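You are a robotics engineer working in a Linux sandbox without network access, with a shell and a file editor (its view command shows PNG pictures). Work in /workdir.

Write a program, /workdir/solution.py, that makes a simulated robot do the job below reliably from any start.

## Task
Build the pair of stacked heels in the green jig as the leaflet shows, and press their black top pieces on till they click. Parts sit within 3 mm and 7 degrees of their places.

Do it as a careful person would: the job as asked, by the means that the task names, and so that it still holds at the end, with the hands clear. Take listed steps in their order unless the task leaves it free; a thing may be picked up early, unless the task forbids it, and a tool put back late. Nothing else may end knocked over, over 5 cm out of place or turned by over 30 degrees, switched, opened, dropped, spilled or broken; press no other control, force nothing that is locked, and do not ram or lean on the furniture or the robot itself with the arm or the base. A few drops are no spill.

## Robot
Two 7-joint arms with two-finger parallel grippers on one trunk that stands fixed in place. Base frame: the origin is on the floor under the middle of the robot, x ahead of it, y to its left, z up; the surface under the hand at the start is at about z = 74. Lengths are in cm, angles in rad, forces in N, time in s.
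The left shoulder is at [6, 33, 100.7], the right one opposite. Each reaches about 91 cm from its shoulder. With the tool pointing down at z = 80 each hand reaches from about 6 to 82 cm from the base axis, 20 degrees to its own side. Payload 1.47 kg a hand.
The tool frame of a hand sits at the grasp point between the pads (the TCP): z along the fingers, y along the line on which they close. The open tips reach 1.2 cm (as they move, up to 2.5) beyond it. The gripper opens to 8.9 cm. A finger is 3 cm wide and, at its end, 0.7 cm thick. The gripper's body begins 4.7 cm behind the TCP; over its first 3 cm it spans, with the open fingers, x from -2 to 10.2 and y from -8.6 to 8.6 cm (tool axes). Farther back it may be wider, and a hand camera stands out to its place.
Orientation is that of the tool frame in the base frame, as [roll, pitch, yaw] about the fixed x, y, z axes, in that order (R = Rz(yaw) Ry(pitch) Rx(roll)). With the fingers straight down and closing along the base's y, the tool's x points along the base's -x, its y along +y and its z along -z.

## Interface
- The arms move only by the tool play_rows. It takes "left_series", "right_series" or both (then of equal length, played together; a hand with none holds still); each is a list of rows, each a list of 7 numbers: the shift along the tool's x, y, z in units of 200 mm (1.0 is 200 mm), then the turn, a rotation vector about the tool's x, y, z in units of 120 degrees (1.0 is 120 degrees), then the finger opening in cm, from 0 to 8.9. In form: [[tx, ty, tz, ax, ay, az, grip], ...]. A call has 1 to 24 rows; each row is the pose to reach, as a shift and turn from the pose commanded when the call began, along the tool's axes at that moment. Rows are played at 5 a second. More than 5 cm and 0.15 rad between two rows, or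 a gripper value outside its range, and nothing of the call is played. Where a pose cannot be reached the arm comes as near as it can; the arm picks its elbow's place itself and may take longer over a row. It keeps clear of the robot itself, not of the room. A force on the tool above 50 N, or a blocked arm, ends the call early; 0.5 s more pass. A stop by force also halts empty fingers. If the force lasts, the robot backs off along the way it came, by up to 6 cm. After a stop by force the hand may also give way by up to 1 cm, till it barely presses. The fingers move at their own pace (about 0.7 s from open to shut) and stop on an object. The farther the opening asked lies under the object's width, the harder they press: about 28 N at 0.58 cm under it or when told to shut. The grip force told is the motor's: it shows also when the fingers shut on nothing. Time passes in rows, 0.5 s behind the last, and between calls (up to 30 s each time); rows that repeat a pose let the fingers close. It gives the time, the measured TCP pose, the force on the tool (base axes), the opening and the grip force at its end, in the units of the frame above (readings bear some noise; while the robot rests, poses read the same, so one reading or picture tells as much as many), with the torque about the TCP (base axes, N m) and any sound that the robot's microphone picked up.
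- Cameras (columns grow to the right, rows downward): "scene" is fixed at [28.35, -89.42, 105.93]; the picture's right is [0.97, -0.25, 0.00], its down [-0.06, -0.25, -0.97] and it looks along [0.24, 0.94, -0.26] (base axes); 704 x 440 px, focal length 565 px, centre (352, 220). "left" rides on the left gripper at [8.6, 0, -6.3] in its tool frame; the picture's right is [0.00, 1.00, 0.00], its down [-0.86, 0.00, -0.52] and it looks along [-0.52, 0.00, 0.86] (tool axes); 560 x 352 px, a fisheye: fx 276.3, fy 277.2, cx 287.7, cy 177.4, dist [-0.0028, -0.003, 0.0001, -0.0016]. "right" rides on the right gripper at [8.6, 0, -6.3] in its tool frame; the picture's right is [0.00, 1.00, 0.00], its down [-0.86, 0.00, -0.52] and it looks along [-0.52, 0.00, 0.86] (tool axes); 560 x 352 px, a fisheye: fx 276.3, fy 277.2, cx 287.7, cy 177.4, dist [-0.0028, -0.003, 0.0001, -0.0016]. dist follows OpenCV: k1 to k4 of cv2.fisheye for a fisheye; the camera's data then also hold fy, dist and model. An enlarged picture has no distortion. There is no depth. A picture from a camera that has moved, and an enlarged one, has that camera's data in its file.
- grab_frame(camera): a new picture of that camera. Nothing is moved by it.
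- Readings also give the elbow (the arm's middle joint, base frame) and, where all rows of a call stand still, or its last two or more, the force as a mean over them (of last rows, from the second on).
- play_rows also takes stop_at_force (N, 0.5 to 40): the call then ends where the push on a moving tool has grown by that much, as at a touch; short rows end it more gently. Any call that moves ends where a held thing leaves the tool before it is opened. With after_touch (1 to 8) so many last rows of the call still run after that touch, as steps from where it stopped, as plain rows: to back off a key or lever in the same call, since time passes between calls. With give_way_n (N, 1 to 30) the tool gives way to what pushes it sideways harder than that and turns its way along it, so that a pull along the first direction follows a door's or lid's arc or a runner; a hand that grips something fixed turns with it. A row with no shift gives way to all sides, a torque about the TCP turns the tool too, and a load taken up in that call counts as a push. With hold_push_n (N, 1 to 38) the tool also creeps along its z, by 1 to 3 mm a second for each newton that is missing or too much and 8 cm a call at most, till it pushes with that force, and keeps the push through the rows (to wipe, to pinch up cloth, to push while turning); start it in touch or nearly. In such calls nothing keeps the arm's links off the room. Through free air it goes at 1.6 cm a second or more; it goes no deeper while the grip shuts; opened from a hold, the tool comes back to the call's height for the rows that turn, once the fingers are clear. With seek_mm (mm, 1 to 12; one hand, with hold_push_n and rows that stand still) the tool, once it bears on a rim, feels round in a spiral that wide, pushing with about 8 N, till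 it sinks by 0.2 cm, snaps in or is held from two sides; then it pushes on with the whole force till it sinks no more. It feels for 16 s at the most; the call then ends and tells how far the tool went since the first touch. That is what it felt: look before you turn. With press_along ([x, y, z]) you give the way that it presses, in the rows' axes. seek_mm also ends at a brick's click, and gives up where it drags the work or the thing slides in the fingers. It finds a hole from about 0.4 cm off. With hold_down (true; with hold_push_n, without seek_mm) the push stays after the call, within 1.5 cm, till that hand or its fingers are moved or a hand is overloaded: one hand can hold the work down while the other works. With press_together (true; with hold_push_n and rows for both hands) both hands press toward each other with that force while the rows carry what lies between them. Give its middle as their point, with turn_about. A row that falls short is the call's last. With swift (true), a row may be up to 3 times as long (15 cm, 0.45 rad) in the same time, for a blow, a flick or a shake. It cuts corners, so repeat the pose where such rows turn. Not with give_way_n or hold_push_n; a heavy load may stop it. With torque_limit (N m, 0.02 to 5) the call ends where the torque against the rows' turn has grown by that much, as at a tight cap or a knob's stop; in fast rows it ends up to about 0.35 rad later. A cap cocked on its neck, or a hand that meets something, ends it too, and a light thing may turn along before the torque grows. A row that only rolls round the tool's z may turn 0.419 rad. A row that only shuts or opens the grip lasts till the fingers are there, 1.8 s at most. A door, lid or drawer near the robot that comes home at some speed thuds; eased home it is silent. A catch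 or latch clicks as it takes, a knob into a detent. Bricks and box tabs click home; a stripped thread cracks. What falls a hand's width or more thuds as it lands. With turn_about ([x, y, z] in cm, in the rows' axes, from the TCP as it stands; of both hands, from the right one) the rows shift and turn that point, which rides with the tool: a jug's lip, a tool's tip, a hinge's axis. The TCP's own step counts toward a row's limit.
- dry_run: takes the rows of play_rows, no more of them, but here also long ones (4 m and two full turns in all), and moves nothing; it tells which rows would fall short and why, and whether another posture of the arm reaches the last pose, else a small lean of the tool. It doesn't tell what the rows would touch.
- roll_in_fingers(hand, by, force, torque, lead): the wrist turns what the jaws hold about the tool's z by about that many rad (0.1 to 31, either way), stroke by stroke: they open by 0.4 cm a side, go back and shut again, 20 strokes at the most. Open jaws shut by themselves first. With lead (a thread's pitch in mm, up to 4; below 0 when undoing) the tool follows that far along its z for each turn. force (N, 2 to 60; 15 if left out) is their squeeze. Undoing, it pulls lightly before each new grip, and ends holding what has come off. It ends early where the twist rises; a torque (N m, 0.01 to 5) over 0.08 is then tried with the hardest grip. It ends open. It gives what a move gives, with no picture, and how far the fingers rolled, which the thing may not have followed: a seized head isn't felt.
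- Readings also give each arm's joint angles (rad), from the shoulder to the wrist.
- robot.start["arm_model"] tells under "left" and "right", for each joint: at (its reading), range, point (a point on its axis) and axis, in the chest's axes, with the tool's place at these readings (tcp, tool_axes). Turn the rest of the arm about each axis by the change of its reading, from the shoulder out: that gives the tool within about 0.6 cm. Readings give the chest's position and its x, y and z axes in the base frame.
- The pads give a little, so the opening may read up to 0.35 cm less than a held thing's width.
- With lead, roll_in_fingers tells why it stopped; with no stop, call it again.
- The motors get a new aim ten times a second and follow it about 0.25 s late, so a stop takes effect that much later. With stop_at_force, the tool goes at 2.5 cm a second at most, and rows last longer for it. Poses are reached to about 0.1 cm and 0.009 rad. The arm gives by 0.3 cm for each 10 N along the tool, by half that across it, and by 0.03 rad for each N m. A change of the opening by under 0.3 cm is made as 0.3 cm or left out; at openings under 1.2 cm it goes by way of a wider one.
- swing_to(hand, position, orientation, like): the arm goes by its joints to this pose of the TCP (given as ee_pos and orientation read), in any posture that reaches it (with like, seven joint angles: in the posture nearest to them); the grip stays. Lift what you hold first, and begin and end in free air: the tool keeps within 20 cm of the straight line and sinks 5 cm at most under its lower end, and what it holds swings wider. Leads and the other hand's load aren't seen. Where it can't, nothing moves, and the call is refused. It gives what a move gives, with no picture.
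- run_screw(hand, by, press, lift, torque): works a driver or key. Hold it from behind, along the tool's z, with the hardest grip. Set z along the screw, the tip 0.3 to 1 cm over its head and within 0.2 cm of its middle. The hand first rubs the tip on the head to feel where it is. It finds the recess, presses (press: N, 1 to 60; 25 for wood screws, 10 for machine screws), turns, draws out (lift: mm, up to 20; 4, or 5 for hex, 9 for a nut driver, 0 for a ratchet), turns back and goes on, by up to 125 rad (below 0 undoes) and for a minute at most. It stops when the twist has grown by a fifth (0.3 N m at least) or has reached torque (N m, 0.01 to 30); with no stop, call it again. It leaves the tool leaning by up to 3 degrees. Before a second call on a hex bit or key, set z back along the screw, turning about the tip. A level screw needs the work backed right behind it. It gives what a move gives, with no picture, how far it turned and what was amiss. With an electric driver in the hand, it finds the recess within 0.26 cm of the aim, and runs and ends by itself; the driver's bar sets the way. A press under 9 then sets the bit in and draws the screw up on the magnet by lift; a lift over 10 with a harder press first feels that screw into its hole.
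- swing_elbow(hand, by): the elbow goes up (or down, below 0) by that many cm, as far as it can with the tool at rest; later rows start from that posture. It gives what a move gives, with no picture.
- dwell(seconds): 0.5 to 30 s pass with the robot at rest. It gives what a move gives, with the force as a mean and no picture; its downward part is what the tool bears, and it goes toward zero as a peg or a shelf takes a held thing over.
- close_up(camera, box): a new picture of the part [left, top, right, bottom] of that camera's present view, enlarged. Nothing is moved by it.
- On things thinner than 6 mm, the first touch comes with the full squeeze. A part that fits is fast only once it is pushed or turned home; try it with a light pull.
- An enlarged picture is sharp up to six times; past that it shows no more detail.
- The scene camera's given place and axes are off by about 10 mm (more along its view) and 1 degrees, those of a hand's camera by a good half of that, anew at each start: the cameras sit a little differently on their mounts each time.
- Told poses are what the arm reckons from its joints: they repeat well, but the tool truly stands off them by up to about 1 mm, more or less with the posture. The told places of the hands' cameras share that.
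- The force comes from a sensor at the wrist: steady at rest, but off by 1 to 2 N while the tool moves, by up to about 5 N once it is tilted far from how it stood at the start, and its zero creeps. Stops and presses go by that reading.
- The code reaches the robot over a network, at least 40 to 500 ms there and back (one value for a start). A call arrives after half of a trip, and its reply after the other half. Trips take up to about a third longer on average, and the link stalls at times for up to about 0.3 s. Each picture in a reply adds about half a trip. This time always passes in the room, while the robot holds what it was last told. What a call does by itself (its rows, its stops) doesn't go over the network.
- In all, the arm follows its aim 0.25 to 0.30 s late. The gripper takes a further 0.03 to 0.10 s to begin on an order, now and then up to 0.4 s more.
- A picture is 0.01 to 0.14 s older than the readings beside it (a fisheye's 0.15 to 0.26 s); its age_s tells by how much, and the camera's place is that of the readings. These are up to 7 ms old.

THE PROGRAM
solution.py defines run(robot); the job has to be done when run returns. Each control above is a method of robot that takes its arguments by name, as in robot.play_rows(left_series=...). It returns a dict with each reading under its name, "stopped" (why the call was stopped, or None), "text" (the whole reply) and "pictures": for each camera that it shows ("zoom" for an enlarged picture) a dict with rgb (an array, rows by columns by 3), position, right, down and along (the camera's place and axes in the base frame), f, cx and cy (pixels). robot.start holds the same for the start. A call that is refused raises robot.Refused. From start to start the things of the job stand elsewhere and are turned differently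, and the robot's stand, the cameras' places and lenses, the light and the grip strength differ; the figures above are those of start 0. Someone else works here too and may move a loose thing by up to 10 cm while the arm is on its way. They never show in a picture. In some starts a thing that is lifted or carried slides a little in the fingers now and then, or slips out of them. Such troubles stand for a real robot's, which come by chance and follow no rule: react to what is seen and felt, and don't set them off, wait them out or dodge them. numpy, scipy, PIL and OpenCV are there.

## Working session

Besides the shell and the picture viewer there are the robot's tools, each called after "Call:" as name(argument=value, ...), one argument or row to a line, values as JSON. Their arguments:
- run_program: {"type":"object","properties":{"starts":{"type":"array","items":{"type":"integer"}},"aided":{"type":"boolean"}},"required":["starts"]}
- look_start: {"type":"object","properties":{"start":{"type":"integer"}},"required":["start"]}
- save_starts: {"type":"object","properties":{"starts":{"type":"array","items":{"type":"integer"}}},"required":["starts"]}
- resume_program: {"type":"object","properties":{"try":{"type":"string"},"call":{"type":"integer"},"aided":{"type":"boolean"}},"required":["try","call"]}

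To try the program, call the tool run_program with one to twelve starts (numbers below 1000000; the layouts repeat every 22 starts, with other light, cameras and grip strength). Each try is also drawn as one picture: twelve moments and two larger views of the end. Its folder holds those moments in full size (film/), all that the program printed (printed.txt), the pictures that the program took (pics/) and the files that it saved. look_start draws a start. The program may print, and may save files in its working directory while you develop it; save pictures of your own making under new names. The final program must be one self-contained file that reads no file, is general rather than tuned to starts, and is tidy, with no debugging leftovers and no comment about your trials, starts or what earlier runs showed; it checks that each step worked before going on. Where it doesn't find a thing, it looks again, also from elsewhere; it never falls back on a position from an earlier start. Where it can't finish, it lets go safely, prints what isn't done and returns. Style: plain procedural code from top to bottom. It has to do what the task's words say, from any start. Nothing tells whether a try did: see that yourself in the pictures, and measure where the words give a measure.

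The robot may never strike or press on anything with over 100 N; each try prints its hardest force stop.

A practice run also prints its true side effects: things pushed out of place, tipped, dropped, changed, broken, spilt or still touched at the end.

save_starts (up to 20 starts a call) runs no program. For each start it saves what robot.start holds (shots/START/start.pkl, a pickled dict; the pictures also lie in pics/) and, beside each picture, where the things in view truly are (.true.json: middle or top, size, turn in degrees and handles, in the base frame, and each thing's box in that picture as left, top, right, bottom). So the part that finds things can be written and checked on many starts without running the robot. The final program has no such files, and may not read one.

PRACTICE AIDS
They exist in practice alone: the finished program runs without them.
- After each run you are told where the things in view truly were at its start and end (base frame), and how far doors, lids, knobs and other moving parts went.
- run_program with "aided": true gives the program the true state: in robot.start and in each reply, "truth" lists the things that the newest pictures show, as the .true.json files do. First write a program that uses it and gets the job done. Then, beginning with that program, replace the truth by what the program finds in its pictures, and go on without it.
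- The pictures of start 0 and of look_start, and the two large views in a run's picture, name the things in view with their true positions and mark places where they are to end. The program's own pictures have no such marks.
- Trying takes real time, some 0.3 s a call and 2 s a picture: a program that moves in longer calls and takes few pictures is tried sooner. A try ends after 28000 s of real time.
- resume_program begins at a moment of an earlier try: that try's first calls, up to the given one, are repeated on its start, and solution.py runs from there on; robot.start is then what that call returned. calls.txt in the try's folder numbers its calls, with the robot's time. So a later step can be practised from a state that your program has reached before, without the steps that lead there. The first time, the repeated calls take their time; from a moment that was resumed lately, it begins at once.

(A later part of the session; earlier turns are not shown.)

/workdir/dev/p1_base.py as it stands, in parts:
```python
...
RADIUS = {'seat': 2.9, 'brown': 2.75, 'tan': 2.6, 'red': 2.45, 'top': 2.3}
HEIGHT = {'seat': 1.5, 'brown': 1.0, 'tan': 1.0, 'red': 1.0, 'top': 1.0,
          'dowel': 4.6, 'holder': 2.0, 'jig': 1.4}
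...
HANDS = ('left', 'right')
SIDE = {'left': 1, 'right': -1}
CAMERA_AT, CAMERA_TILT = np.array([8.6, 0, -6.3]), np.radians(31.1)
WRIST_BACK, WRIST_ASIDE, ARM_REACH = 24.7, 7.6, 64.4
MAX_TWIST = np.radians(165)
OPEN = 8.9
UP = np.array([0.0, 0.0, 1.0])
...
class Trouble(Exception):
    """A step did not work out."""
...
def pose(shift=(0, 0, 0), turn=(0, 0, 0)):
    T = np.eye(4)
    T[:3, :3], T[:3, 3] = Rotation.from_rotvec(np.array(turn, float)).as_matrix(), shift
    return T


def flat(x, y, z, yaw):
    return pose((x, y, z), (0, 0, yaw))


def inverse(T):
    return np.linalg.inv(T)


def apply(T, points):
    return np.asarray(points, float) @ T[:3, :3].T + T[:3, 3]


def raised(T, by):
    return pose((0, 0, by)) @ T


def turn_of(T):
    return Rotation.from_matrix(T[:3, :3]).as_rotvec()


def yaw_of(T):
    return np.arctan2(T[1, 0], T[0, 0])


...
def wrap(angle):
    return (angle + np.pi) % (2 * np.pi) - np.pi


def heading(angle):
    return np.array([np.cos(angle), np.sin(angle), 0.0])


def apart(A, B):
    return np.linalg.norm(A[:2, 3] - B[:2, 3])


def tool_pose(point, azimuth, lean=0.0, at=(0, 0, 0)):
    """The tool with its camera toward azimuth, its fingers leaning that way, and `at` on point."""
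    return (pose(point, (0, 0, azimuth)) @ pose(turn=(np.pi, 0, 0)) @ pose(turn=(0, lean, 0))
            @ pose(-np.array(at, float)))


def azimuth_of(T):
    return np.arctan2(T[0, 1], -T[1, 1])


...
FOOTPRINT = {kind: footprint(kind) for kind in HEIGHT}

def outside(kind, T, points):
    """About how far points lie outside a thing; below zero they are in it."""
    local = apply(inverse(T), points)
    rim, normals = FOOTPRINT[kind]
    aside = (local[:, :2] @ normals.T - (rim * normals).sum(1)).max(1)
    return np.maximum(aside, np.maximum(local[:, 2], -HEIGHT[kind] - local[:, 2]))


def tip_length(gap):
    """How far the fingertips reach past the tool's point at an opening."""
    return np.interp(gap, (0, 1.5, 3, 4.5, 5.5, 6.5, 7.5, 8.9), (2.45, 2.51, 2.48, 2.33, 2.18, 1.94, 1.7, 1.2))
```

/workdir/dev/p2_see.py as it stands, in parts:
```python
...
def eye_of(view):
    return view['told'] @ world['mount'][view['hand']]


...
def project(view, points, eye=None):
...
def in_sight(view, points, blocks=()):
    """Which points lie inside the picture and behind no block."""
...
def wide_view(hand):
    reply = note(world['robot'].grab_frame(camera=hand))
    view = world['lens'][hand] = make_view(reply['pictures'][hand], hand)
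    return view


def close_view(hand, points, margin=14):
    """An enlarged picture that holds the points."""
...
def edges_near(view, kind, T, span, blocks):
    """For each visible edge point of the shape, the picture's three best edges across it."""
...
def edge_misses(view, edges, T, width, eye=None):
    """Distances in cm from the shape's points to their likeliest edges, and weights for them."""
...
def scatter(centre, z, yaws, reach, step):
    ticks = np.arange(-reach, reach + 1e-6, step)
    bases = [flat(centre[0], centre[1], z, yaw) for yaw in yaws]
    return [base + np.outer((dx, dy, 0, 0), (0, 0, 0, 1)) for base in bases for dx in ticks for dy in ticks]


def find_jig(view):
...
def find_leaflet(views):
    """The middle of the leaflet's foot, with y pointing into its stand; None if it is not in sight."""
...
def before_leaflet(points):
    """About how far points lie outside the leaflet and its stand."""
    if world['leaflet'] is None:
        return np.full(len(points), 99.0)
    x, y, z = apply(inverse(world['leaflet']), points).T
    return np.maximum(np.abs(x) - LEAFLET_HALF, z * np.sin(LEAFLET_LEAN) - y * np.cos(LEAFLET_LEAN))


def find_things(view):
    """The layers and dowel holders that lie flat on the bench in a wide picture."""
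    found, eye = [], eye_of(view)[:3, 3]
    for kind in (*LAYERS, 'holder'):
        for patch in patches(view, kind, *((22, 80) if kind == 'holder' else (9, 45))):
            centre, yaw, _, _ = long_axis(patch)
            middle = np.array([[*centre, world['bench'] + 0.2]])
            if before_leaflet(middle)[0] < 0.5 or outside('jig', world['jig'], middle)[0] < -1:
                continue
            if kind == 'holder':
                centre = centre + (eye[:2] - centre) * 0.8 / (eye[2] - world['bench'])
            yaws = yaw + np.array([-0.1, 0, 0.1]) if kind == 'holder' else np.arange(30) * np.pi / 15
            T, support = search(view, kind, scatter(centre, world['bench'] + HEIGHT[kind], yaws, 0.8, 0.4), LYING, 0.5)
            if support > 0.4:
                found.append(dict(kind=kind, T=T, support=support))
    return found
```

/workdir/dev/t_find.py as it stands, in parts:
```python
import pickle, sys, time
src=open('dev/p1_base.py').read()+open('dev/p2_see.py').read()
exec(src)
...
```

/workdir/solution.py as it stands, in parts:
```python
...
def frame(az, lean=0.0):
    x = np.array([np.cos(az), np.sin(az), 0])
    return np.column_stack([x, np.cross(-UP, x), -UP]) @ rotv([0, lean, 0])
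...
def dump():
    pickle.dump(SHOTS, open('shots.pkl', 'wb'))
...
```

```bash
cd /workdir/dev && python3 - <<'EOF'
s=open('p1_base.py').read()
s=s.replace('''def outside(kind, T, points):
    """About how far points lie outside a thing; below zero they are in it."""
    local = apply(inverse(T), points)
    rim, normals = FOOTPRINT[kind]
    aside = (local[:, :2] @ normals.T - (rim * normals).sum(1)).max(1)
    return np.maximum(aside, np.maximum(local[:, 2], -HEIGHT[kind] - local[:, 2]))
''','''def beside(kind, T, points):
    """About how far points lie outside a thing's outline; below zero they are within it."""
    rim, normals = FOOTPRINT[kind]
    return (apply(inverse(T), points)[:, :2] @ normals.T - (rim * normals).sum(1)).max(1)


def outside(kind, T, points):
    """About how far points lie outside a thing and the room under it."""
    return np.maximum(beside(kind, T, points), apply(inverse(T), points)[:, 2])
''')
open('p1_base.py','w').write(s)
s=open('p2_see.py').read()
s=s.replace("outside('jig', world['jig'], middle)[0] < -1","beside('jig', world['jig'], middle)[0] < 0")
open('p2_see.py','w').write(s)
EOF
cat > p3_move.py <<'EOF'
# ---------------------------------------------------------------- moving
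def note(reply):
    if 'left_ee_pos' in reply:
        world['reading'] = reply
    return reply


def tool_now(hand):
    T = np.eye(4)
    T[:3, :3] = Rotation.from_euler('xyz', world['reading'][hand + '_orientation']).as_matrix()
    T[:3, 3] = world['reading'][hand + '_ee_pos']
    return T


def gap_now(hand):
    return world['reading'][hand + '_finger_gap']


def stretch(hand, tool):
    """How far the wrist has to be from the shoulder for a tool pose, and how far it has to twist."""
    x, y, z = tool[:3, :3].T @ (apply(tool, (0, 0, -WRIST_BACK)) - world['shoulder'][hand])
    return np.hypot(np.hypot(x, y) - WRIST_ASIDE, z), np.arctan2(y, x)


def reachable(hand, *tools):
    return all(20 < length <= ARM_REACH and abs(twist) <= MAX_TWIST
               for length, twist in (stretch(hand, tool) for tool in tools))


def bearing(hand, point):
    x, y = point[:2] - world['shoulder'][hand][:2]
    return np.arctan2(y, x)


def hand_points(gap):
    """Points on the outside of the hand, in the tool's frame."""
    tip, points = tip_length(gap), []
    for x, y, z in ((1.5, 0, 0), (1.5, 0.7, 0), (1.0, 1.3, 0.9), (1.5, 0, 1.3), (1.5, 0.7, 1.3), (1.5, 0, 2.6),
                    (1.5, 0.7, 2.6), (1.0, 1.3, 2.6), (1.5, 1.8, 4.2), (0.8, 3.0, 5.8), (0.8, 4.3, 7.5)):
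        points += [(a * x, b * (gap / 2 + y), tip - z) for a in (-1, -0.5, 0, 0.5, 1) for b in (-1, 1)]
    for box in (((-2, 0, 2), np.linspace(-5, 5, 9), (-4.7,)), ((7, 8.6, 10.2), (-2, 0, 2), (-4.7, -7.5)),
                ((-6.3, -4), (-2, 0, 2), (-8, -12)), ((-4.5, 4.5), (-4, 0, 4), (-15, -20, -25))):
        points += product(*box)
    return np.array(points, float)


def room_for(hand, tool, gap, obstacles):
    """The least distance from the hand at a pose to the obstacles and the leaflet."""
    points = apply(tool, hand_points(gap))
    twist = stretch(hand, tool)[1]
    wrist = apply(tool, (-WRIST_ASIDE * np.cos(twist), -WRIST_ASIDE * np.sin(twist), -WRIST_BACK))
    points = np.vstack([points, wrist + [(x, y, -6) for x in (-4, 0, 4) for y in (-4, 0, 4)]])
    room = min(before_leaflet(points).min() - 1, points[-50:, 2].min() - world['bench'] - 0.5)
    for kind, T in obstacles:
        if apart(T, tool) < 35:
            room = min(room, outside(kind, T, points).min())
    return room


def play(hand, tools, **options):
    """Pass through tool poses, one a row. Gives the last reply."""
    for first in range(0, len(tools), 24):
        steps = [inverse(tool_now(hand)) @ tool for tool in tools[first:first + 24]]
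        rows = [[float(v) for v in (*step[:3, 3] / 20, *turn_of(step) / np.radians(120), world['grip'][hand])]
                for step in steps]
        reply = note(world['robot'].play_rows(**{hand + '_series': rows}, **options))
        if reply['stopped']:
            break
    return reply


def leg(start, goal, pace, turn=None):
    """Evenly spaced poses after start up to goal, turning about the vertical by turn."""
    turn = wrap(azimuth_of(goal) - azimuth_of(start)) if turn is None else turn
    rest = turn_of(inverse(start) @ pose(turn=-turn * UP) @ goal)
    shift = goal[:3, 3] - start[:3, 3]
    count = int(max(1, np.ceil(np.linalg.norm(shift) / pace), np.ceil(np.hypot(turn, np.linalg.norm(rest)) / 0.12)))
    tools = []
    for t in np.arange(1, count + 1) / count:
        tools.append(pose(turn=t * turn * UP) @ start @ pose(turn=t * rest))
        tools[-1][:3, 3] = start[:3, 3] + t * shift
    return tools


def line(hand, goal, pace=1.5, **options):
    return play(hand, leg(tool_now(hand), goal, pace) + [goal], **options)


def drawn_in(hand, tool):
    """The pose, pulled toward the shoulder till it is in reach and clear of the leaflet."""
    body = hand_points(OPEN)
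    for _ in range(100):
        if stretch(hand, tool)[0] <= ARM_REACH + 0.1 and before_leaflet(apply(tool, body)).min() > 0.5:
            break
        tool = pose(-0.3 * heading(bearing(hand, tool[:3, 3]))) @ tool
    return tool


def travel(hand, goal, hanging=0.0):
    """Go to a pose over the tops of all things; hanging: how far a held thing reaches below the tips."""
    start, body = tool_now(hand), hand_points(world['grip'][hand])
    level = world['bench'] + 8.0 + hanging
    over_start, over_goal = (raised(T, max(0, level - apply(T, body)[:, 2].min())) for T in (start, goal))
    last_joint = SIDE[hand] * world['reading'][hand + '_joint angles'][6]
    twist = last_joint + wrap(stretch(hand, start)[1] - last_joint)
    about = stretch(hand, goal)[1] - twist + bearing(hand, goal[:3, 3]) - bearing(hand, start[:3, 3])
    turn = about + wrap(azimuth_of(goal) - azimuth_of(start) - about)
    corners = [start]
    for tool in leg(start, over_start, 2.5) + leg(over_start, over_goal, 3.5, turn) + leg(over_goal, goal, 2.0)[:-1]:
        corners.append(drawn_in(hand, tool))
    corners.append(goal)
    tools = [tool for a, b in zip(corners, corners[1:]) if not np.allclose(a, b) for tool in leg(a, b, 4.0)]
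    reply = play(hand, tools + [goal])
    if np.linalg.norm(tool_now(hand)[:3, 3] - goal[:3, 3]) > 0.8:
        raise Trouble('the %s hand did not get where it was sent (%s)' % (hand, reply['stopped']))


def settle(hand, goal, within=0.025):
    """Take out what is left of the tool's offset from a pose."""
    for _ in range(3):
        off = inverse(goal) @ tool_now(hand)
        if np.linalg.norm((tool_now(hand) - goal)[:2, 3]) < within and np.linalg.norm(turn_of(off)) < 0.006:
            break
        line(hand, goal)


def set_grip(hand, opening):
    world['grip'][hand] = float(np.clip(opening, 0, OPEN))
    return play(hand, [tool_now(hand)] * 3)


def lower(hand, goal, force, pace=0.15):
    """Go straight to a pose unless something pushes back. Gives how far above it the tool stays."""
    play(hand, leg(tool_now(hand), goal, pace), stop_at_force=force)
    return tool_now(hand)[2, 3] - goal[2, 3]


def park(hand):
    travel(hand, tool_pose((36, 46 * SIDE[hand], world['bench'] + 24), 0.5 * SIDE[hand]))
    if world['busy'] == hand:
        world['busy'] = None


def take_turn(hand):
    """Clear the other hand out of the way."""
    if world['busy'] not in (None, hand):
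        park(world['busy'])
    world['busy'] = hand


def aimed_at(point, azimuth, lean, distance):
    """The tool pose whose camera has a point in the middle of its picture."""
    return tool_pose(point, azimuth, lean, CAMERA_AT + distance * np.array([-np.sin(CAMERA_TILT), 0, np.cos(CAMERA_TILT)]))


EOF
cat > p4_survey.py <<'EOF'
# ---------------------------------------------------------------- survey and calibration
def survey_views(hand, shift=0.0):
    """Wide pictures from above of this hand's half of the bench."""
    take_turn(hand)
    world['grip'][hand] = OPEN
    views = []
    for x, y in ((45, 40), (45, 12), (70, 12), (70, 40)):
        travel(hand, aimed_at((x + shift, SIDE[hand] * (y - shift), world['bench']), 0, CAMERA_TILT, 38))
        views.append(wide_view(hand))
    return views


def adjust_mount(hand, sightings, jig):
    """Fit the camera's true place on the hand, and the jig's pose, to all views of the jig."""
    def unpack(state):
        return pose(state[:3], state[3:6]), flat(*state[6:10])

    mount = world['mount'][hand]
    state = np.r_[mount[:3, 3], turn_of(mount), jig[:3, 3], yaw_of(jig), np.zeros(3 * len(sightings))]
    sets = []
    for view, T in sightings:
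        edges = edges_near(view, 'jig', view['told'] @ mount @ T, 0.12, ())
        misses, weights = edge_misses(view, edges, view['told'] @ mount @ T, 0.05)
        at = (project(view, apply(view['told'] @ mount @ T, edges['points'])) * edges['across']).sum(1)
        sets.append((view, edges, at + misses * edges['scale'], np.sqrt(weights)))

    def errors(state):
        mount, jig = unpack(state)
        parts = [state[:3] / 1.5, state[3:6] / 0.03, [(state[8] - world['bench'] - HEIGHT['jig']) / 0.1], state[10:] / 0.02]
        for (view, edges, found, weights), slack in zip(sets, state[10:].reshape(-1, 3)):
            at = (project(view, apply(jig, edges['points']) + slack, view['told'] @ mount) * edges['across']).sum(1)
            parts.append((at - found) * weights / 1.5)
        return np.concatenate(parts)

    return unpack(least_squares(errors, state, x_scale='jac').x)


def calibrate(hand, views):
    """Look at the jig from several sides to learn how the camera really sits on the hand."""
    sightings, jig = [], world['jig']
    for view in views:
        T, support = find_jig(view)
        if support > 0.5:
            sightings.append((view, inverse(eye_of(view)) @ T))
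    if sightings:
        world['mount'][hand], jig = adjust_mount(hand, sightings, jig)
    take_turn(hand)
    near = min((apply(jig, (x, 0, 0)) for x in (-3, 3)), key=lambda p: np.linalg.norm(p - world['shoulder'][hand]))
    for turn, lean, distance in ((140, 0, 24), (70, 0, 18), (0, 30, 15), (0, 10, 24), (-70, 0, 18), (-140, 0, 18)):
        azimuth = bearing(hand, near) + np.radians(turn)
        travel(hand, drawn_in(hand, aimed_at(near, azimuth, np.radians(lean), distance)))
        view = close_view(hand, apply(jig, [(x, y, 0) for x in (-9, 9) for y in (-6, 6)]))
        guesses = scatter(jig[:2, 3], jig[2, 3], [yaw_of(jig)], 2.4, 0.3)
        T, support = search(view, 'jig', guesses, (1, 1, 1, 0.02, 0.02, 0.05), 0.8)
        if support > 0.5:
            sightings.append((view, inverse(eye_of(view)) @ T))
            world['mount'][hand], jig = adjust_mount(hand, sightings, jig)
    if len(sightings) < 4:
        raise Trouble('the %s camera could not be calibrated on the jig' % hand)
    return jig


def remember(view, found):
    """Bring the list of loose things up to date with a wide picture."""
    eye = eye_of(view)[:3, 3]
    for thing in found:
        rim = apply(thing['T'], np.c_[FOOTPRINT[thing['kind']][0], np.zeros(len(FOOTPRINT[thing['kind']][0]))])
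        if thing['support'] < 0.55 or in_sight(view, rim).mean() < 0.9:
            continue
        thing['worth'] = thing['support'] / np.linalg.norm(thing['T'][:3, 3] - eye)
        same = [old for old in world['things'] if apart(old['T'], thing['T']) < 3]
        if all(old['worth'] < thing['worth'] for old in same):
            world['things'] = [old for old in world['things'] if not any(old is one for one in same)] + [thing]


def survey():
    views = {hand: survey_views(hand) for hand in HANDS}
    jig, support = max((find_jig(view) for hand in HANDS for view in views[hand]), key=lambda one: one[1])
    if support < 0.5:
        raise Trouble('the jig was not found')
    world['jig'] = flat(*jig[:2, 3], world['bench'] + HEIGHT['jig'], yaw_of(jig))
    world['leaflet'] = find_leaflet(views['left'] + views['right'])
    world['jigs'] = {hand: calibrate(hand, views[hand]) for hand in HANDS[::-1]}
    world['jig'] = world['jigs']['left']
    views = views['left'] + views['right']
    for view in views:
        view.pop('map', None)
        view.pop('names', None)
    world['leaflet'] = find_leaflet(views)
    for view in views:
        remember(view, find_things(view))


def begin(robot):
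    start = robot.start
    chest, axes = np.array(start['chest position']), np.array(start['chest axes'])
    world.update(robot=robot, reading=start, bench=74.0, leaflet=None, busy=None, things=[], lens={},
                 grip=dict.fromkeys(HANDS, OPEN), mount={hand: np.eye(4) for hand in HANDS},
                 shoulder={hand: chest + np.array(start['arm_model'][hand]['point'][0]) @ axes for hand in HANDS})


EOF
cat > dbg.py <<'EOF'


# ======================= development wrapper =======================
import pickle as _pk, time as _tm, traceback as _tb, builtins as _bi
from PIL import Image as _Im
np.set_printoptions(precision=2, suppress=True, linewidth=200)
_T0 = _tm.time(); _N = [0]; _VIEWS = []; _TRUTH = {}
def log(*a):
    with open('log.txt', 'a') as f: _bi.print('[%d %.0f]' % (_N[0], world.get('reading', {}).get('time', 0)), *a, file=f)
def print(*a): log('PRINT', *a)
def ps(T):
    return 'None' if T is None else '(%.2f %.2f %.2f | %.1f %.1f %.1f)' % (*T[:3, 3], *np.degrees(Rotation.from_matrix(T[:3, :3]).as_euler('xyz')))
_KNOWN = ('time', 'left', 'right', 'chest', 'truth')
class _Spy:
    def __init__(s, r): s.r = r; s.start = r.start
    def __getattr__(s, name):
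        def call(**kw):
            _N[0] += 1
            r = getattr(s.r, name)(**kw)
            if name not in ('grab_frame', 'close_up'):
                h = 'left' if 'left_series' in kw or kw.get('hand') == 'left' else 'right'
                odd = [l[:150] for l in r['text'].split('\n') if l and not l.startswith(_KNOWN)]
                log('  .', name[:5], h[0], len(kw.get(h + '_series', [])), {k: v for k, v in kw.items() if 'series' not in k} or '', r.get(h + '_ee_pos'), 'F', r.get(h + '_contact_force'), 'gap', r.get(h + '_finger_gap'), r.get(h + '_finger_force'), odd or '')
            if r.get('truth'): _TRUTH['last'] = r['truth']
            return r
        return call
def truth_near(T, d=3):
    return [(t['name'], t['centre'], t['yaw'], t['tilt']) for t in _TRUTH.get('last', []) if np.hypot(*(np.array(t['centre'][:2]) - T[:2, 3])) < d]
_mv = make_view
def make_view(picture, hand):
    v = _mv(picture, hand); v['n'] = _N[0]; v['fits'] = []; v['gap'] = gap_now(hand) if hand else 0; v['mount'] = world['mount'].get(hand); v['truth'] = _TRUTH.get('last')
    _VIEWS.append(v); return v
_fit = fit; _search = search; _depth = [0]
def fit(view, kind, guess, spread, span=0.3, blocks=(), prior=None):
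    T, s = _fit(view, kind, guess, spread, span, blocks, prior)
    if not _depth[0]: view['fits'].append((kind, T, s, blocks, guess, eye_of(view)))
    return T, s
def search(view, kind, guesses, spread, step, blocks=(), keep=3):
    _depth[0] += 1
    T, s = _search(view, kind, guesses, spread, step, blocks, keep)
    _depth[0] -= 1
    view['fits'].append((kind, T, s, blocks, guesses[len(guesses) // 2], eye_of(view)))
    return T, s
_run = run
def run(robot):
    try:
        _run(_Spy(robot))
    except BaseException:
        log(_tb.format_exc()); _bi.print(_tb.format_exc()[-400:])
    log('real time', _tm.time() - _T0)
    _pk.dump(dict(views=[{k: x for k, x in v.items() if k not in ('image', 'map', 'names', 'rgb')} | {'jpg': cv2.imencode('.png', v['rgb'])[1]} for v in _VIEWS],
                  world={k: x for k, x in world.items() if k not in ('robot', 'lens', 'reading')}), open('views.pkl', 'wb'))
EOF
cat > e4.py <<'EOF'
def run(robot):
    begin(robot)
    survey()
    for h in HANDS: log('mount', h, ps(world['mount'][h]), 'jig', ps(world['jigs'][h]))
    log('leaflet', ps(world['leaflet']))
    truth = {}
    for v in _VIEWS:
        for t in v['truth'] or []: truth[tuple(t['centre'])] = t
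    for t in sorted(world['things'], key=lambda t: t['kind']):
        c = apply(t['T'], (0, (RADIUS.get(t['kind'], 2.8) - 2.8) / 2, 0))
        m = min((u for u in truth.values() if u['size'][0] > 1), key=lambda u: np.hypot(*(u['centre'][:2] - c[:2])))
        log('thing', t['kind'], ps(t['T']), '%.2f' % t['support'], 'err', c[:2] - m['centre'][:2], round(np.degrees(wrap(yaw_of(t['T']) - np.radians(m['yaw'])))), m['size'][0])
EOF
cat > build.sh <<'EOF'
#!/bin/bash
# build.sh [main file]: the development build
cd /workdir/dev; cat p[1-8]_*.py ${1:-p9_main.py} dbg.py > ../solution.py; python3 -m py_compile ../solution.py && rm -rf ../__pycache__
EOF
chmod +x build.sh; ./build.sh e4.py
```

```text
(no output)
```

Call:
run_program(
  starts=[1,10,11],
  aided=true,
)

```text
start 1: the program ran to its end; ended at 97 s after 45 calls; force stops 0; side effects: none; picture: runs/006_start1/film.png
truly, at the start (base frame, cm): heel seat middle [74.3, -17.3, 74.7], turned 113.0 degrees; heel dowel middle [74.1, 10.7, 76.9], turned -61.0 degrees; heel dowel middle [76.6, 6.3, 76.9], turned -61.0 degrees; heel lift middle [48.1, -2.0, 74.5], turned -159.0 degrees; heel lift middle [55.8, 7.1, 74.5], turned -11.0 degrees; heel lift middle [79.3, -6.2, 74.5], turned 102.0 degrees; heel seat middle [53.3, -40.6, 74.7], turned -71.0 degrees; heel dowel middle [65.8, -32.7, 76.9], turned -67.0 degrees; heel dowel middle [67.8, -37.3, 76.9], turned -67.0 degrees; heel lift middle [79.2, -27.4, 74.5], turned 86.0 degrees; heel lift middle [48.4, -29.5, 74.5], turned 151.0 degrees; heel lift middle [75.9, -52.2, 74.5], turned 171.0 degrees; top piece middle [40.4, 7.3, 74.5], turned -74.0 degrees; top piece middle [77.6, -40.9, 74.5], turned -80.0 degrees; dowel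 holder middle [66.8, -35.0, 75.0], turned -67.0 degrees; dowel holder middle [75.3, 8.5, 75.0], turned -61.0 degrees
truly, at the end (base frame, cm): heel seat middle [74.3, -17.3, 74.7], turned 113.0 degrees; heel dowel middle [74.1, 10.7, 76.9], turned -61.0 degrees; heel dowel middle [76.6, 6.3, 76.9], turned -61.0 degrees; heel lift middle [48.1, -2.0, 74.5], turned -159.0 degrees; heel lift middle [55.8, 7.1, 74.5], turned -11.0 degrees; heel lift middle [79.3, -6.2, 74.5], turned 102.0 degrees; heel seat middle [53.3, -40.6, 74.7], turned -71.0 degrees; heel dowel middle [65.8, -32.7, 76.9], turned -67.0 degrees; heel dowel middle [67.8, -37.3, 76.9], turned -67.0 degrees; heel lift middle [79.2, -27.4, 74.5], turned 86.0 degrees; heel lift middle [48.4, -29.5, 74.5], turned 151.0 degrees; top piece middle [40.4, 7.3, 74.5], turned -74.0 degrees; top piece middle [77.6, -40.9, 74.5], turned -80.0 degrees; dowel holder middle [66.8, -35.0, 75.0], turned -67.0 degrees; dowel holder middle [75.3, 8.5, 75.0], turned -61.0 degrees; leaflet middle [96.0, -21.7, 87.3], turned -94.0 degrees

start 10: the program ran to its end; ended at 98 s after 45 calls; force stops 0; side effects: none; picture: runs/006_start10/film.png
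truly, at the start (base frame, cm): heel seat middle [56.1, 26.5, 74.7], turned 110.0 degrees; heel dowel middle [74.2, 24.6, 76.9], turned -127.0 degrees; heel dowel middle [71.2, 20.6, 76.9], turned -127.0 degrees; heel lift middle [39.7, 36.4, 74.5], turned -103.0 degrees; heel lift middle [37.6, 6.4, 74.5], turned 169.0 degrees; heel lift middle [55.6, 46.2, 74.5], turned 99.0 degrees; heel seat middle [44.9, -7.3, 74.7], turned -27.0 degrees; heel dowel middle [66.8, -18.0, 76.9], turned -78.0 degrees; heel dowel middle [67.8, -22.9, 76.9], turned -78.0 degrees; heel lift middle [55.0, -22.0, 74.5], turned -66.0 degrees; heel lift middle [74.6, -3.8, 74.5], turned 155.0 degrees; heel lift middle [69.9, -32.6, 74.5], turned -91.0 degrees; top piece middle [43.8, 23.2, 74.5], turned 174.0 degrees; top piece middle [76.8, -21.1, 74.5], turned -111.0 degrees; dowel holder middle [72.7, 22.6, 75.0], turned -127.0 degrees
truly, at the end (base frame, cm): heel seat middle [56.1, 26.5, 74.7], turned 110.0 degrees; heel dowel middle [74.2, 24.6, 76.9], turned -127.0 degrees; heel dowel middle [71.2, 20.6, 76.9], turned -127.0 degrees; heel lift middle [39.7, 36.4, 74.5], turned -103.0 degrees; heel lift middle [37.6, 6.4, 74.5], turned 169.0 degrees; heel lift middle [55.6, 46.2, 74.5], turned 99.0 degrees; heel seat middle [44.9, -7.3, 74.7], turned -27.0 degrees; heel dowel middle [66.8, -18.0, 76.9], turned -78.0 degrees; heel dowel middle [67.8, -22.9, 76.9], turned -78.0 degrees; heel lift middle [55.0, -22.0, 74.5], turned -66.0 degrees; heel lift middle [74.6, -3.8, 74.5], turned 155.0 degrees; heel lift middle [69.9, -32.6, 74.5], turned -91.0 degrees; top piece middle [43.8, 23.2, 74.5], turned 174.0 degrees; top piece middle [76.8, -21.1, 74.5], turned -111.0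 degrees; dowel holder middle [72.7, 22.6, 75.0], turned -127.0 degrees; dowel holder middle [67.3, -20.5, 75.0], turned -78.0 degrees

start 11: the program ran to its end; ended at 97 s after 44 calls; force stops 0; side effects: none; picture: runs/006_start11/film.png
truly, at the start (base frame, cm): heel seat middle [72.0, 21.0, 74.7], turned -101.0 degrees; heel dowel middle [60.6, 9.8, 76.9], turned -84.0 degrees; heel dowel middle [61.1, 4.8, 76.9], turned -84.0 degrees; heel lift middle [73.0, 3.7, 74.5], turned 155.0 degrees; heel lift middle [48.4, 7.2, 74.5], turned -150.0 degrees; heel lift middle [42.4, -11.9, 74.5], turned 72.0 degrees; heel seat middle [33.2, -24.5, 74.7], turned 55.0 degrees; heel dowel middle [74.4, -36.7, 76.9], turned -122.0 degrees; heel dowel middle [71.8, -40.9, 76.9], turned -122.0 degrees; heel lift middle [47.2, -21.1, 74.5], turned 112.0 degrees; heel lift middle [37.5, -44.3, 74.5], turned 162.0 degrees; heel lift middle [63.7, -51.5, 74.5], turned 36.0 degrees; top piece middle [47.2, 30.8, 74.5], turned 124.0 degrees; top piece middle [46.0, -35.2, 74.5], turned 103.0 degrees; dowel holder middle [60.8, 7.3, 75.0], turned -84.0 degrees
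truly, at the end (base frame, cm): heel seat middle [72.0, 21.0, 74.7], turned -101.0 degrees; heel dowel middle [60.6, 9.8, 76.9], turned -84.0 degrees; heel dowel middle [61.1, 4.8, 76.9], turned -84.0 degrees; heel lift middle [73.0, 3.7, 74.5], turned 155.0 degrees; heel lift middle [48.4, 7.2, 74.5], turned -150.0 degrees; heel lift middle [42.4, -11.9, 74.5], turned 72.0 degrees; heel seat middle [33.2, -24.5, 74.7], turned 55.0 degrees; heel dowel middle [74.4, -36.7, 76.9], turned -122.0 degrees; heel dowel middle [71.8, -40.9, 76.9], turned -122.0 degrees; heel lift middle [47.2, -21.1, 74.5], turned 112.0 degrees; heel lift middle [37.5, -44.3, 74.5], turned 162.0 degrees; heel lift middle [63.7, -51.5, 74.5], turned 36.0 degrees; top piece middle [47.2, 30.8, 74.5], turned 124.0 degrees; top piece middle [46.0, -35.2, 74.5], turned 103.0 degrees; dowel holder middle [60.8, 7.3, 75.0], turned -84.0 degrees; dowel holder middle [73.1, -38.8, 75.0], turned -122.0 degrees
```

```bash
cd /workdir; for d in runs/006_*; do echo $d; grep -v '  \. ' $d/log.txt | cut -c1-130; grep '  \. ' $d/log.txt | grep "\['" | cut -c1-250; done
```

```text
runs/006_start1
[45 96] mount left (0.46 -0.76 -1.68 | -0.5 -0.5 -0.2) jig (61.17 -14.96 75.50 | 0.0 0.0 -90.1)
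[45 96] mount right (0.58 -0.05 -1.84 | 0.3 -0.5 0.6) jig (61.19 -14.99 75.54 | 0.0 0.0 -90.0)
[45 96] leaflet (86.06 -21.28 74.00 | 0.0 0.0 -93.0)
[45 96] thing brown (48.13 -1.90 74.93 | -0.5 0.0 -158.5) 0.66 err [0.02 0.13] 0 5.5
[45 96] thing brown (79.18 -27.32 74.97 | 0.1 -0.4 86.0) 0.72 err [0.01 0.08] 0 5.5
[45 96] thing holder (75.39 8.57 76.10 | 0.1 0.0 119.2) 0.91 err [0.09 0.07] -180 10.0
[45 96] thing holder (66.86 -35.05 76.11 | 0.0 -0.3 112.8) 0.90 err [ 0.06 -0.05] 180 10.0
[45 96] thing red (79.10 -6.18 75.00 | 0.1 -0.1 101.8) 0.72 err [-0.03  0.05] 0 4.9
[45 96] thing red (75.88 -52.41 74.96 | -0.2 -0.2 170.4) 0.68 err [ 0.01 -0.04] -1 4.9
[45 96] thing seat (53.15 -40.52 75.56 | 0.4 -0.0 -71.4) 0.75 err [-0.1  0.1] 0 5.8
[45 96] thing seat (74.32 -17.24 75.50 | -0.1 0.4 113.1) 0.83 err [-0.02  0.04] 0 5.8
[45 96] thing tan (48.34 -29.51 75.00 | -0.0 0.1 150.7) 0.79 err [-0.01  0.08] 0 5.2
[45 96] thing tan (55.83 7.42 74.95 | -0.3 -0.0 -10.8) 0.81 err [0.01 0.22] 0 5.2
[45 96] thing top (40.77 7.51 75.02 | -0.2 -0.1 -73.4) 0.86 err [0.13 0.14] 1 4.6
[45 96] thing top (77.87 -40.77 75.04 | 0.3 0.0 -79.7) 0.83 err [0.02 0.09] 0 4.6
[45 96] real time 115.13129377365112
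runs/006_start10
[45 98] mount left (-0.38 0.11 -0.61 | 0.1 0.1 -0.3) jig (61.26 0.02 75.55 | 0.0 0.0 -90.0)
[45 98] mount right (0.40 -0.38 2.19 | -0.0 0.1 -0.2) jig (61.21 0.01 75.47 | 0.0 0.0 -90.0)
[45 98] leaflet (87.58 -0.92 74.00 | 0.0 0.0 -91.0)
[45 98] thing brown (39.76 36.43 75.05 | 0.0 0.0 -102.3) 0.66 err [0.03 0.04] 1 5.5
[45 98] thing brown (55.08 -21.96 74.98 | 0.1 0.3 -65.7) 0.77 err [0.06 0.03] 0 5.5
[45 98] thing holder (72.77 22.57 76.07 | 0.6 -0.0 52.8) 0.82 err [ 0.07 -0.03] 180 10.0
[45 98] thing holder (67.35 -20.45 76.00 | 1.1 0.4 102.2) 0.85 err [0.05 0.05] -180 10.0
[45 98] thing red (55.51 46.13 75.00 | -0.3 -0.1 98.5) 0.71 err [ 0.08 -0.04] 0 4.9
[45 98] thing red (70.10 -32.55 75.01 | -0.1 0.3 -90.5) 0.76 err [0.02 0.05] 0 4.9
[45 98] thing seat (56.20 26.54 75.55 | -0.1 0.0 110.1) 0.74 err [0.06 0.02] 0 5.8
[45 98] thing seat (44.91 -7.32 75.59 | 0.2 0.0 -27.2) 0.83 err [0.03 0.03] 0 5.8
[45 98] thing tan (37.62 6.28 74.99 | 0.3 -0.1 169.5) 0.79 err [ 0.03 -0.02] 1 5.2
[45 98] thing tan (74.67 -3.82 74.98 | -0.3 -0.0 155.1) 0.80 err [0.11 0.07] 0 5.2
[45 98] thing top (43.82 22.95 75.01 | -0.3 -0.1 174.2) 0.79 err [ 0.05 -0.  ] 0 4.6
[45 98] thing top (77.06 -21.09 75.08 | 0.5 -0.2 -111.4) 0.75 err [0.03 0.1 ] 0 4.6
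[45 98] real time 115.1313910484314
runs/006_start11
[44 96] mount left (0.22 -0.68 0.48 | 0.3 0.1 0.5) jig (61.20 -15.07 75.54 | 0.0 0.0 -90.1)
[44 96] mount right (-0.71 -0.60 -1.23 | -0.6 -0.7 -0.1) jig (61.24 -15.09 75.47 | 0.0 0.0 -90.1)
[44 96] leaflet (80.87 -25.74 74.00 | 0.0 0.0 -95.0)
[44 96] thing brown (72.96 3.66 74.96 | -0.2 0.0 156.6) 0.62 err [-0.03 -0.02] 2 5.5
[44 96] thing brown (47.26 -21.05 74.96 | -0.1 0.1 111.5) 0.80 err [0.08 0.06] -1 5.5
[44 96] thing holder (60.92 7.31 76.06 | -0.1 0.2 96.1) 0.87 err [0.12 0.01] -180 10.0
[44 96] thing holder (73.15 -38.78 76.04 | -0.0 -0.0 57.7) 0.93 err [0.05 0.02] 180 10.0
[44 96] thing red (42.31 -11.78 74.96 | 0.0 -0.0 71.3) 0.75 err [0.08 0.06] -1 4.9
[44 96] thing red (63.66 -51.33 74.94 | 0.1 -0.3 35.3) 0.74 err [0.06 0.03] -1 4.9
[44 96] thing seat (33.18 -24.67 75.51 | -0.0 0.1 54.9) 0.85 err [-0.06 -0.15] 0 5.8
[44 96] thing seat (71.98 21.02 75.53 | 0.0 -0.2 -101.5) 0.78 err [0.03 0.01] 0 5.8
[44 96] thing tan (48.50 7.03 75.04 | 0.2 -0.0 -149.3) 0.84 err [ 0.05 -0.08] 1 5.2
[44 96] thing tan (37.47 -44.45 74.97 | 0.3 -0.1 161.9) 0.79 err [-0.   -0.05] 0 5.2
[44 96] thing top (47.00 30.64 75.05 | 0.1 0.2 123.5) 0.80 err [ 0.01 -0.02] -1 4.6
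[44 96] thing top (45.85 -35.27 74.97 | -0.0 -0.1 103.0) 0.89 err [ 0.1  -0.01] 0 4.6
[44 96] real time 110.12184429168701
```

```bash
cd /workdir; ls; ls dev runs; cat dev/build.sh; cat dev/p1_base.py
```

```text
dev
pics
runs
shots
solution.py
start0
dev:
build.sh
col.py
dbg.py
e1.py
e2.py
e3.py
e4.py
geo1.py
geo2.py
lib0.py
lib1.py
p1_base.py
p2_see.py
p3_move.py
p4_survey.py
t_find.py
view1.py

runs:
002_start0
003_start0
004_start0
004_start1
004_start10
004_start11
004_start2
004_start3
004_start4
004_start5
004_start6
004_start7
004_start8
004_start9
005_start22
006_start1
006_start10
006_start11
#!/bin/bash
# build.sh [main file]: the development build
cd /workdir/dev; cat p[1-8]_*.py ${1:-p9_main.py} dbg.py > ../solution.py; python3 -m py_compile ../solution.py && rm -rf ../__pycache__
"""Build a pair of stacked heels in the green jig, in the leaflet's order.

The hand cameras find the parts and are calibrated on the jig. Each part is taken, measured in
the fingers together with the place it goes to, lowered under a force guard and checked.
Lengths are in cm and angles in rad; poses are 4 x 4 matrices in the robot's base frame.
"""
from itertools import product

import cv2
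import numpy as np
from scipy.ndimage import gaussian_filter1d, map_coordinates
from scipy.optimize import least_squares
from scipy.spatial.transform import Rotation

# ---------------------------------------------------------------- the kit and the robot
# A layer's frame lies on its top face, at the centre of its round back, with y toward that back.
# A dowel's frame lies on its top end, the holder's and the jig's at the middle of the top face.
RADIUS = {'seat': 2.9, 'brown': 2.75, 'tan': 2.6, 'red': 2.45, 'top': 2.3}
HEIGHT = {'seat': 1.5, 'brown': 1.0, 'tan': 1.0, 'red': 1.0, 'top': 1.0,
          'dowel': 4.6, 'holder': 2.0, 'jig': 1.4}
LAYERS = list(RADIUS)
BREAST = 2.8                       # from the centre of the round back to the flat face
HOLES = ((-1.1, -0.4), (1.1, -0.4))
DOWEL_RADIUS, DOWEL_TIP, DOWEL_TAPER = 0.4, 0.27, 0.3
DOWEL_SUNK = 1.0                   # depth of the seat's holes
HOLDER_HALF, HOLDER_HOLES, HOLDER_SUNK = (5.0, 2.25), (-2.5, 2.5), 1.4
JIG_HALF, POCKETS, POCKET_DEPTH, POCKET_PLAY = (12.5, 5.4), (-6.0, 6.0), 0.4, 0.1
LEAFLET_LEAN, LEAFLET_HALF = np.radians(30), 23.0

# Colours as log ratios to the bench beside them: brightness, red over green, green over blue.
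COLOUR = {'seat': (0.70, -0.14, -0.18), 'brown': (-0.57, 0.18, 0.0), 'tan': (0.12, 0.17, 0.29),
          'red': (-0.48, 0.63, -0.14), 'top': (-0.98, -0.14, -0.20), 'holder': (0.29, 0.07, 0.14),
          'jig': (-0.2, -0.85, -0.05), 'bench': (0.0, 0.0, 0.0), 'shade': (-0.4, -0.02, -0.03)}

HANDS = ('left', 'right')
SIDE = {'left': 1, 'right': -1}
CAMERA_AT, CAMERA_TILT = np.array([8.6, 0, -6.3]), np.radians(31.1)
WRIST_BACK, WRIST_ASIDE, ARM_REACH = 24.7, 7.6, 64.4
MAX_TWIST = np.radians(165)
OPEN = 8.9
UP = np.array([0.0, 0.0, 1.0])

world = {}                         # the robot, its last reading and all that was found so far


class Trouble(Exception):
    """A step did not work out."""


# ---------------------------------------------------------------- geometry
def pose(shift=(0, 0, 0), turn=(0, 0, 0)):
    T = np.eye(4)
    T[:3, :3], T[:3, 3] = Rotation.from_rotvec(np.array(turn, float)).as_matrix(), shift
    return T


def flat(x, y, z, yaw):
    return pose((x, y, z), (0, 0, yaw))


def inverse(T):
    return np.linalg.inv(T)


def apply(T, points):
    return np.asarray(points, float) @ T[:3, :3].T + T[:3, 3]


def raised(T, by):
    return pose((0, 0, by)) @ T


def turn_of(T):
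    return Rotation.from_matrix(T[:3, :3]).as_rotvec()


def yaw_of(T):
    return np.arctan2(T[1, 0], T[0, 0])


def tilt_of(T):
    return np.arccos(np.clip(T[2, 2], -1, 1))


def wrap(angle):
    return (angle + np.pi) % (2 * np.pi) - np.pi


def heading(angle):
    return np.array([np.cos(angle), np.sin(angle), 0.0])


def apart(A, B):
    return np.linalg.norm(A[:2, 3] - B[:2, 3])


def tool_pose(point, azimuth, lean=0.0, at=(0, 0, 0)):
    """The tool with its camera toward azimuth, its fingers leaning that way, and `at` on point."""
    return (pose(point, (0, 0, azimuth)) @ pose(turn=(np.pi, 0, 0)) @ pose(turn=(0, lean, 0))
            @ pose(-np.array(at, float)))


def azimuth_of(T):
    return np.arctan2(T[0, 1], -T[1, 1])


def d_outline(radius, play=0.0):
    """Points and outward normals round a layer, or round a pocket with that play."""
    half = 0.925 * radius
    t = np.linspace(0.12, 0.9, 7)
    a = np.linspace(0.06, np.pi - 0.06, 22)
    side = np.c_[half + (radius - half) * t, BREAST * (t - 1)]
    out = np.tile(np.array([BREAST, half - radius]) / np.hypot(BREAST, half - radius), (7, 1))
    arc = np.c_[np.cos(a), np.sin(a)]
    front = np.c_[np.linspace(-0.9, 0.9, 14) * half, np.full(14, -BREAST)]
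    normals = np.vstack([out, arc, out * [-1, 1], np.tile([0, -1], (14, 1))])
    return np.vstack([side, radius * arc, side * [-1, 1], front]) + play * normals, normals


def box_outline(half, corner, spacing):
    points, normals = [], []
    for axis, sign in product((0, 1), (-1, 1)):
        span = half[1 - axis] - corner
        for along in np.linspace(-span, span, int(2 * span / spacing) + 1):
            points.append(np.roll([sign * half[axis], along], axis))
            normals.append(np.roll([sign, 0], axis))
    return np.array(points, float), np.array(normals, float)


def ring(centre, radius, count=12):
    a = (np.arange(count) + 0.5) * 2 * np.pi / count
    normals = np.c_[np.cos(a), np.sin(a)]
    return centre + radius * normals, normals


def footprint(kind):
    if kind in RADIUS:
        return d_outline(RADIUS[kind])
    if kind == 'dowel':
        return ring((0, 0), DOWEL_RADIUS)
    return box_outline(JIG_HALF if kind == 'jig' else HOLDER_HALF, 0.6, 0.7 if kind == 'jig' else 0.4)


FOOTPRINT = {kind: footprint(kind) for kind in HEIGHT}


def beside(kind, T, points):
    """About how far points lie outside a thing's outline; below zero they are within it."""
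    rim, normals = FOOTPRINT[kind]
    return (apply(inverse(T), points)[:, :2] @ normals.T - (rim * normals).sum(1)).max(1)


def outside(kind, T, points):
    """About how far points lie outside a thing and the room under it."""
    return np.maximum(beside(kind, T, points), apply(inverse(T), points)[:, 2])


def tip_length(gap):
    """How far the fingertips reach past the tool's point at an opening."""
    return np.interp(gap, (0, 1.5, 3, 4.5, 5.5, 6.5, 7.5, 8.9), (2.45, 2.51, 2.48, 2.33, 2.18, 1.94, 1.7, 1.2))
```

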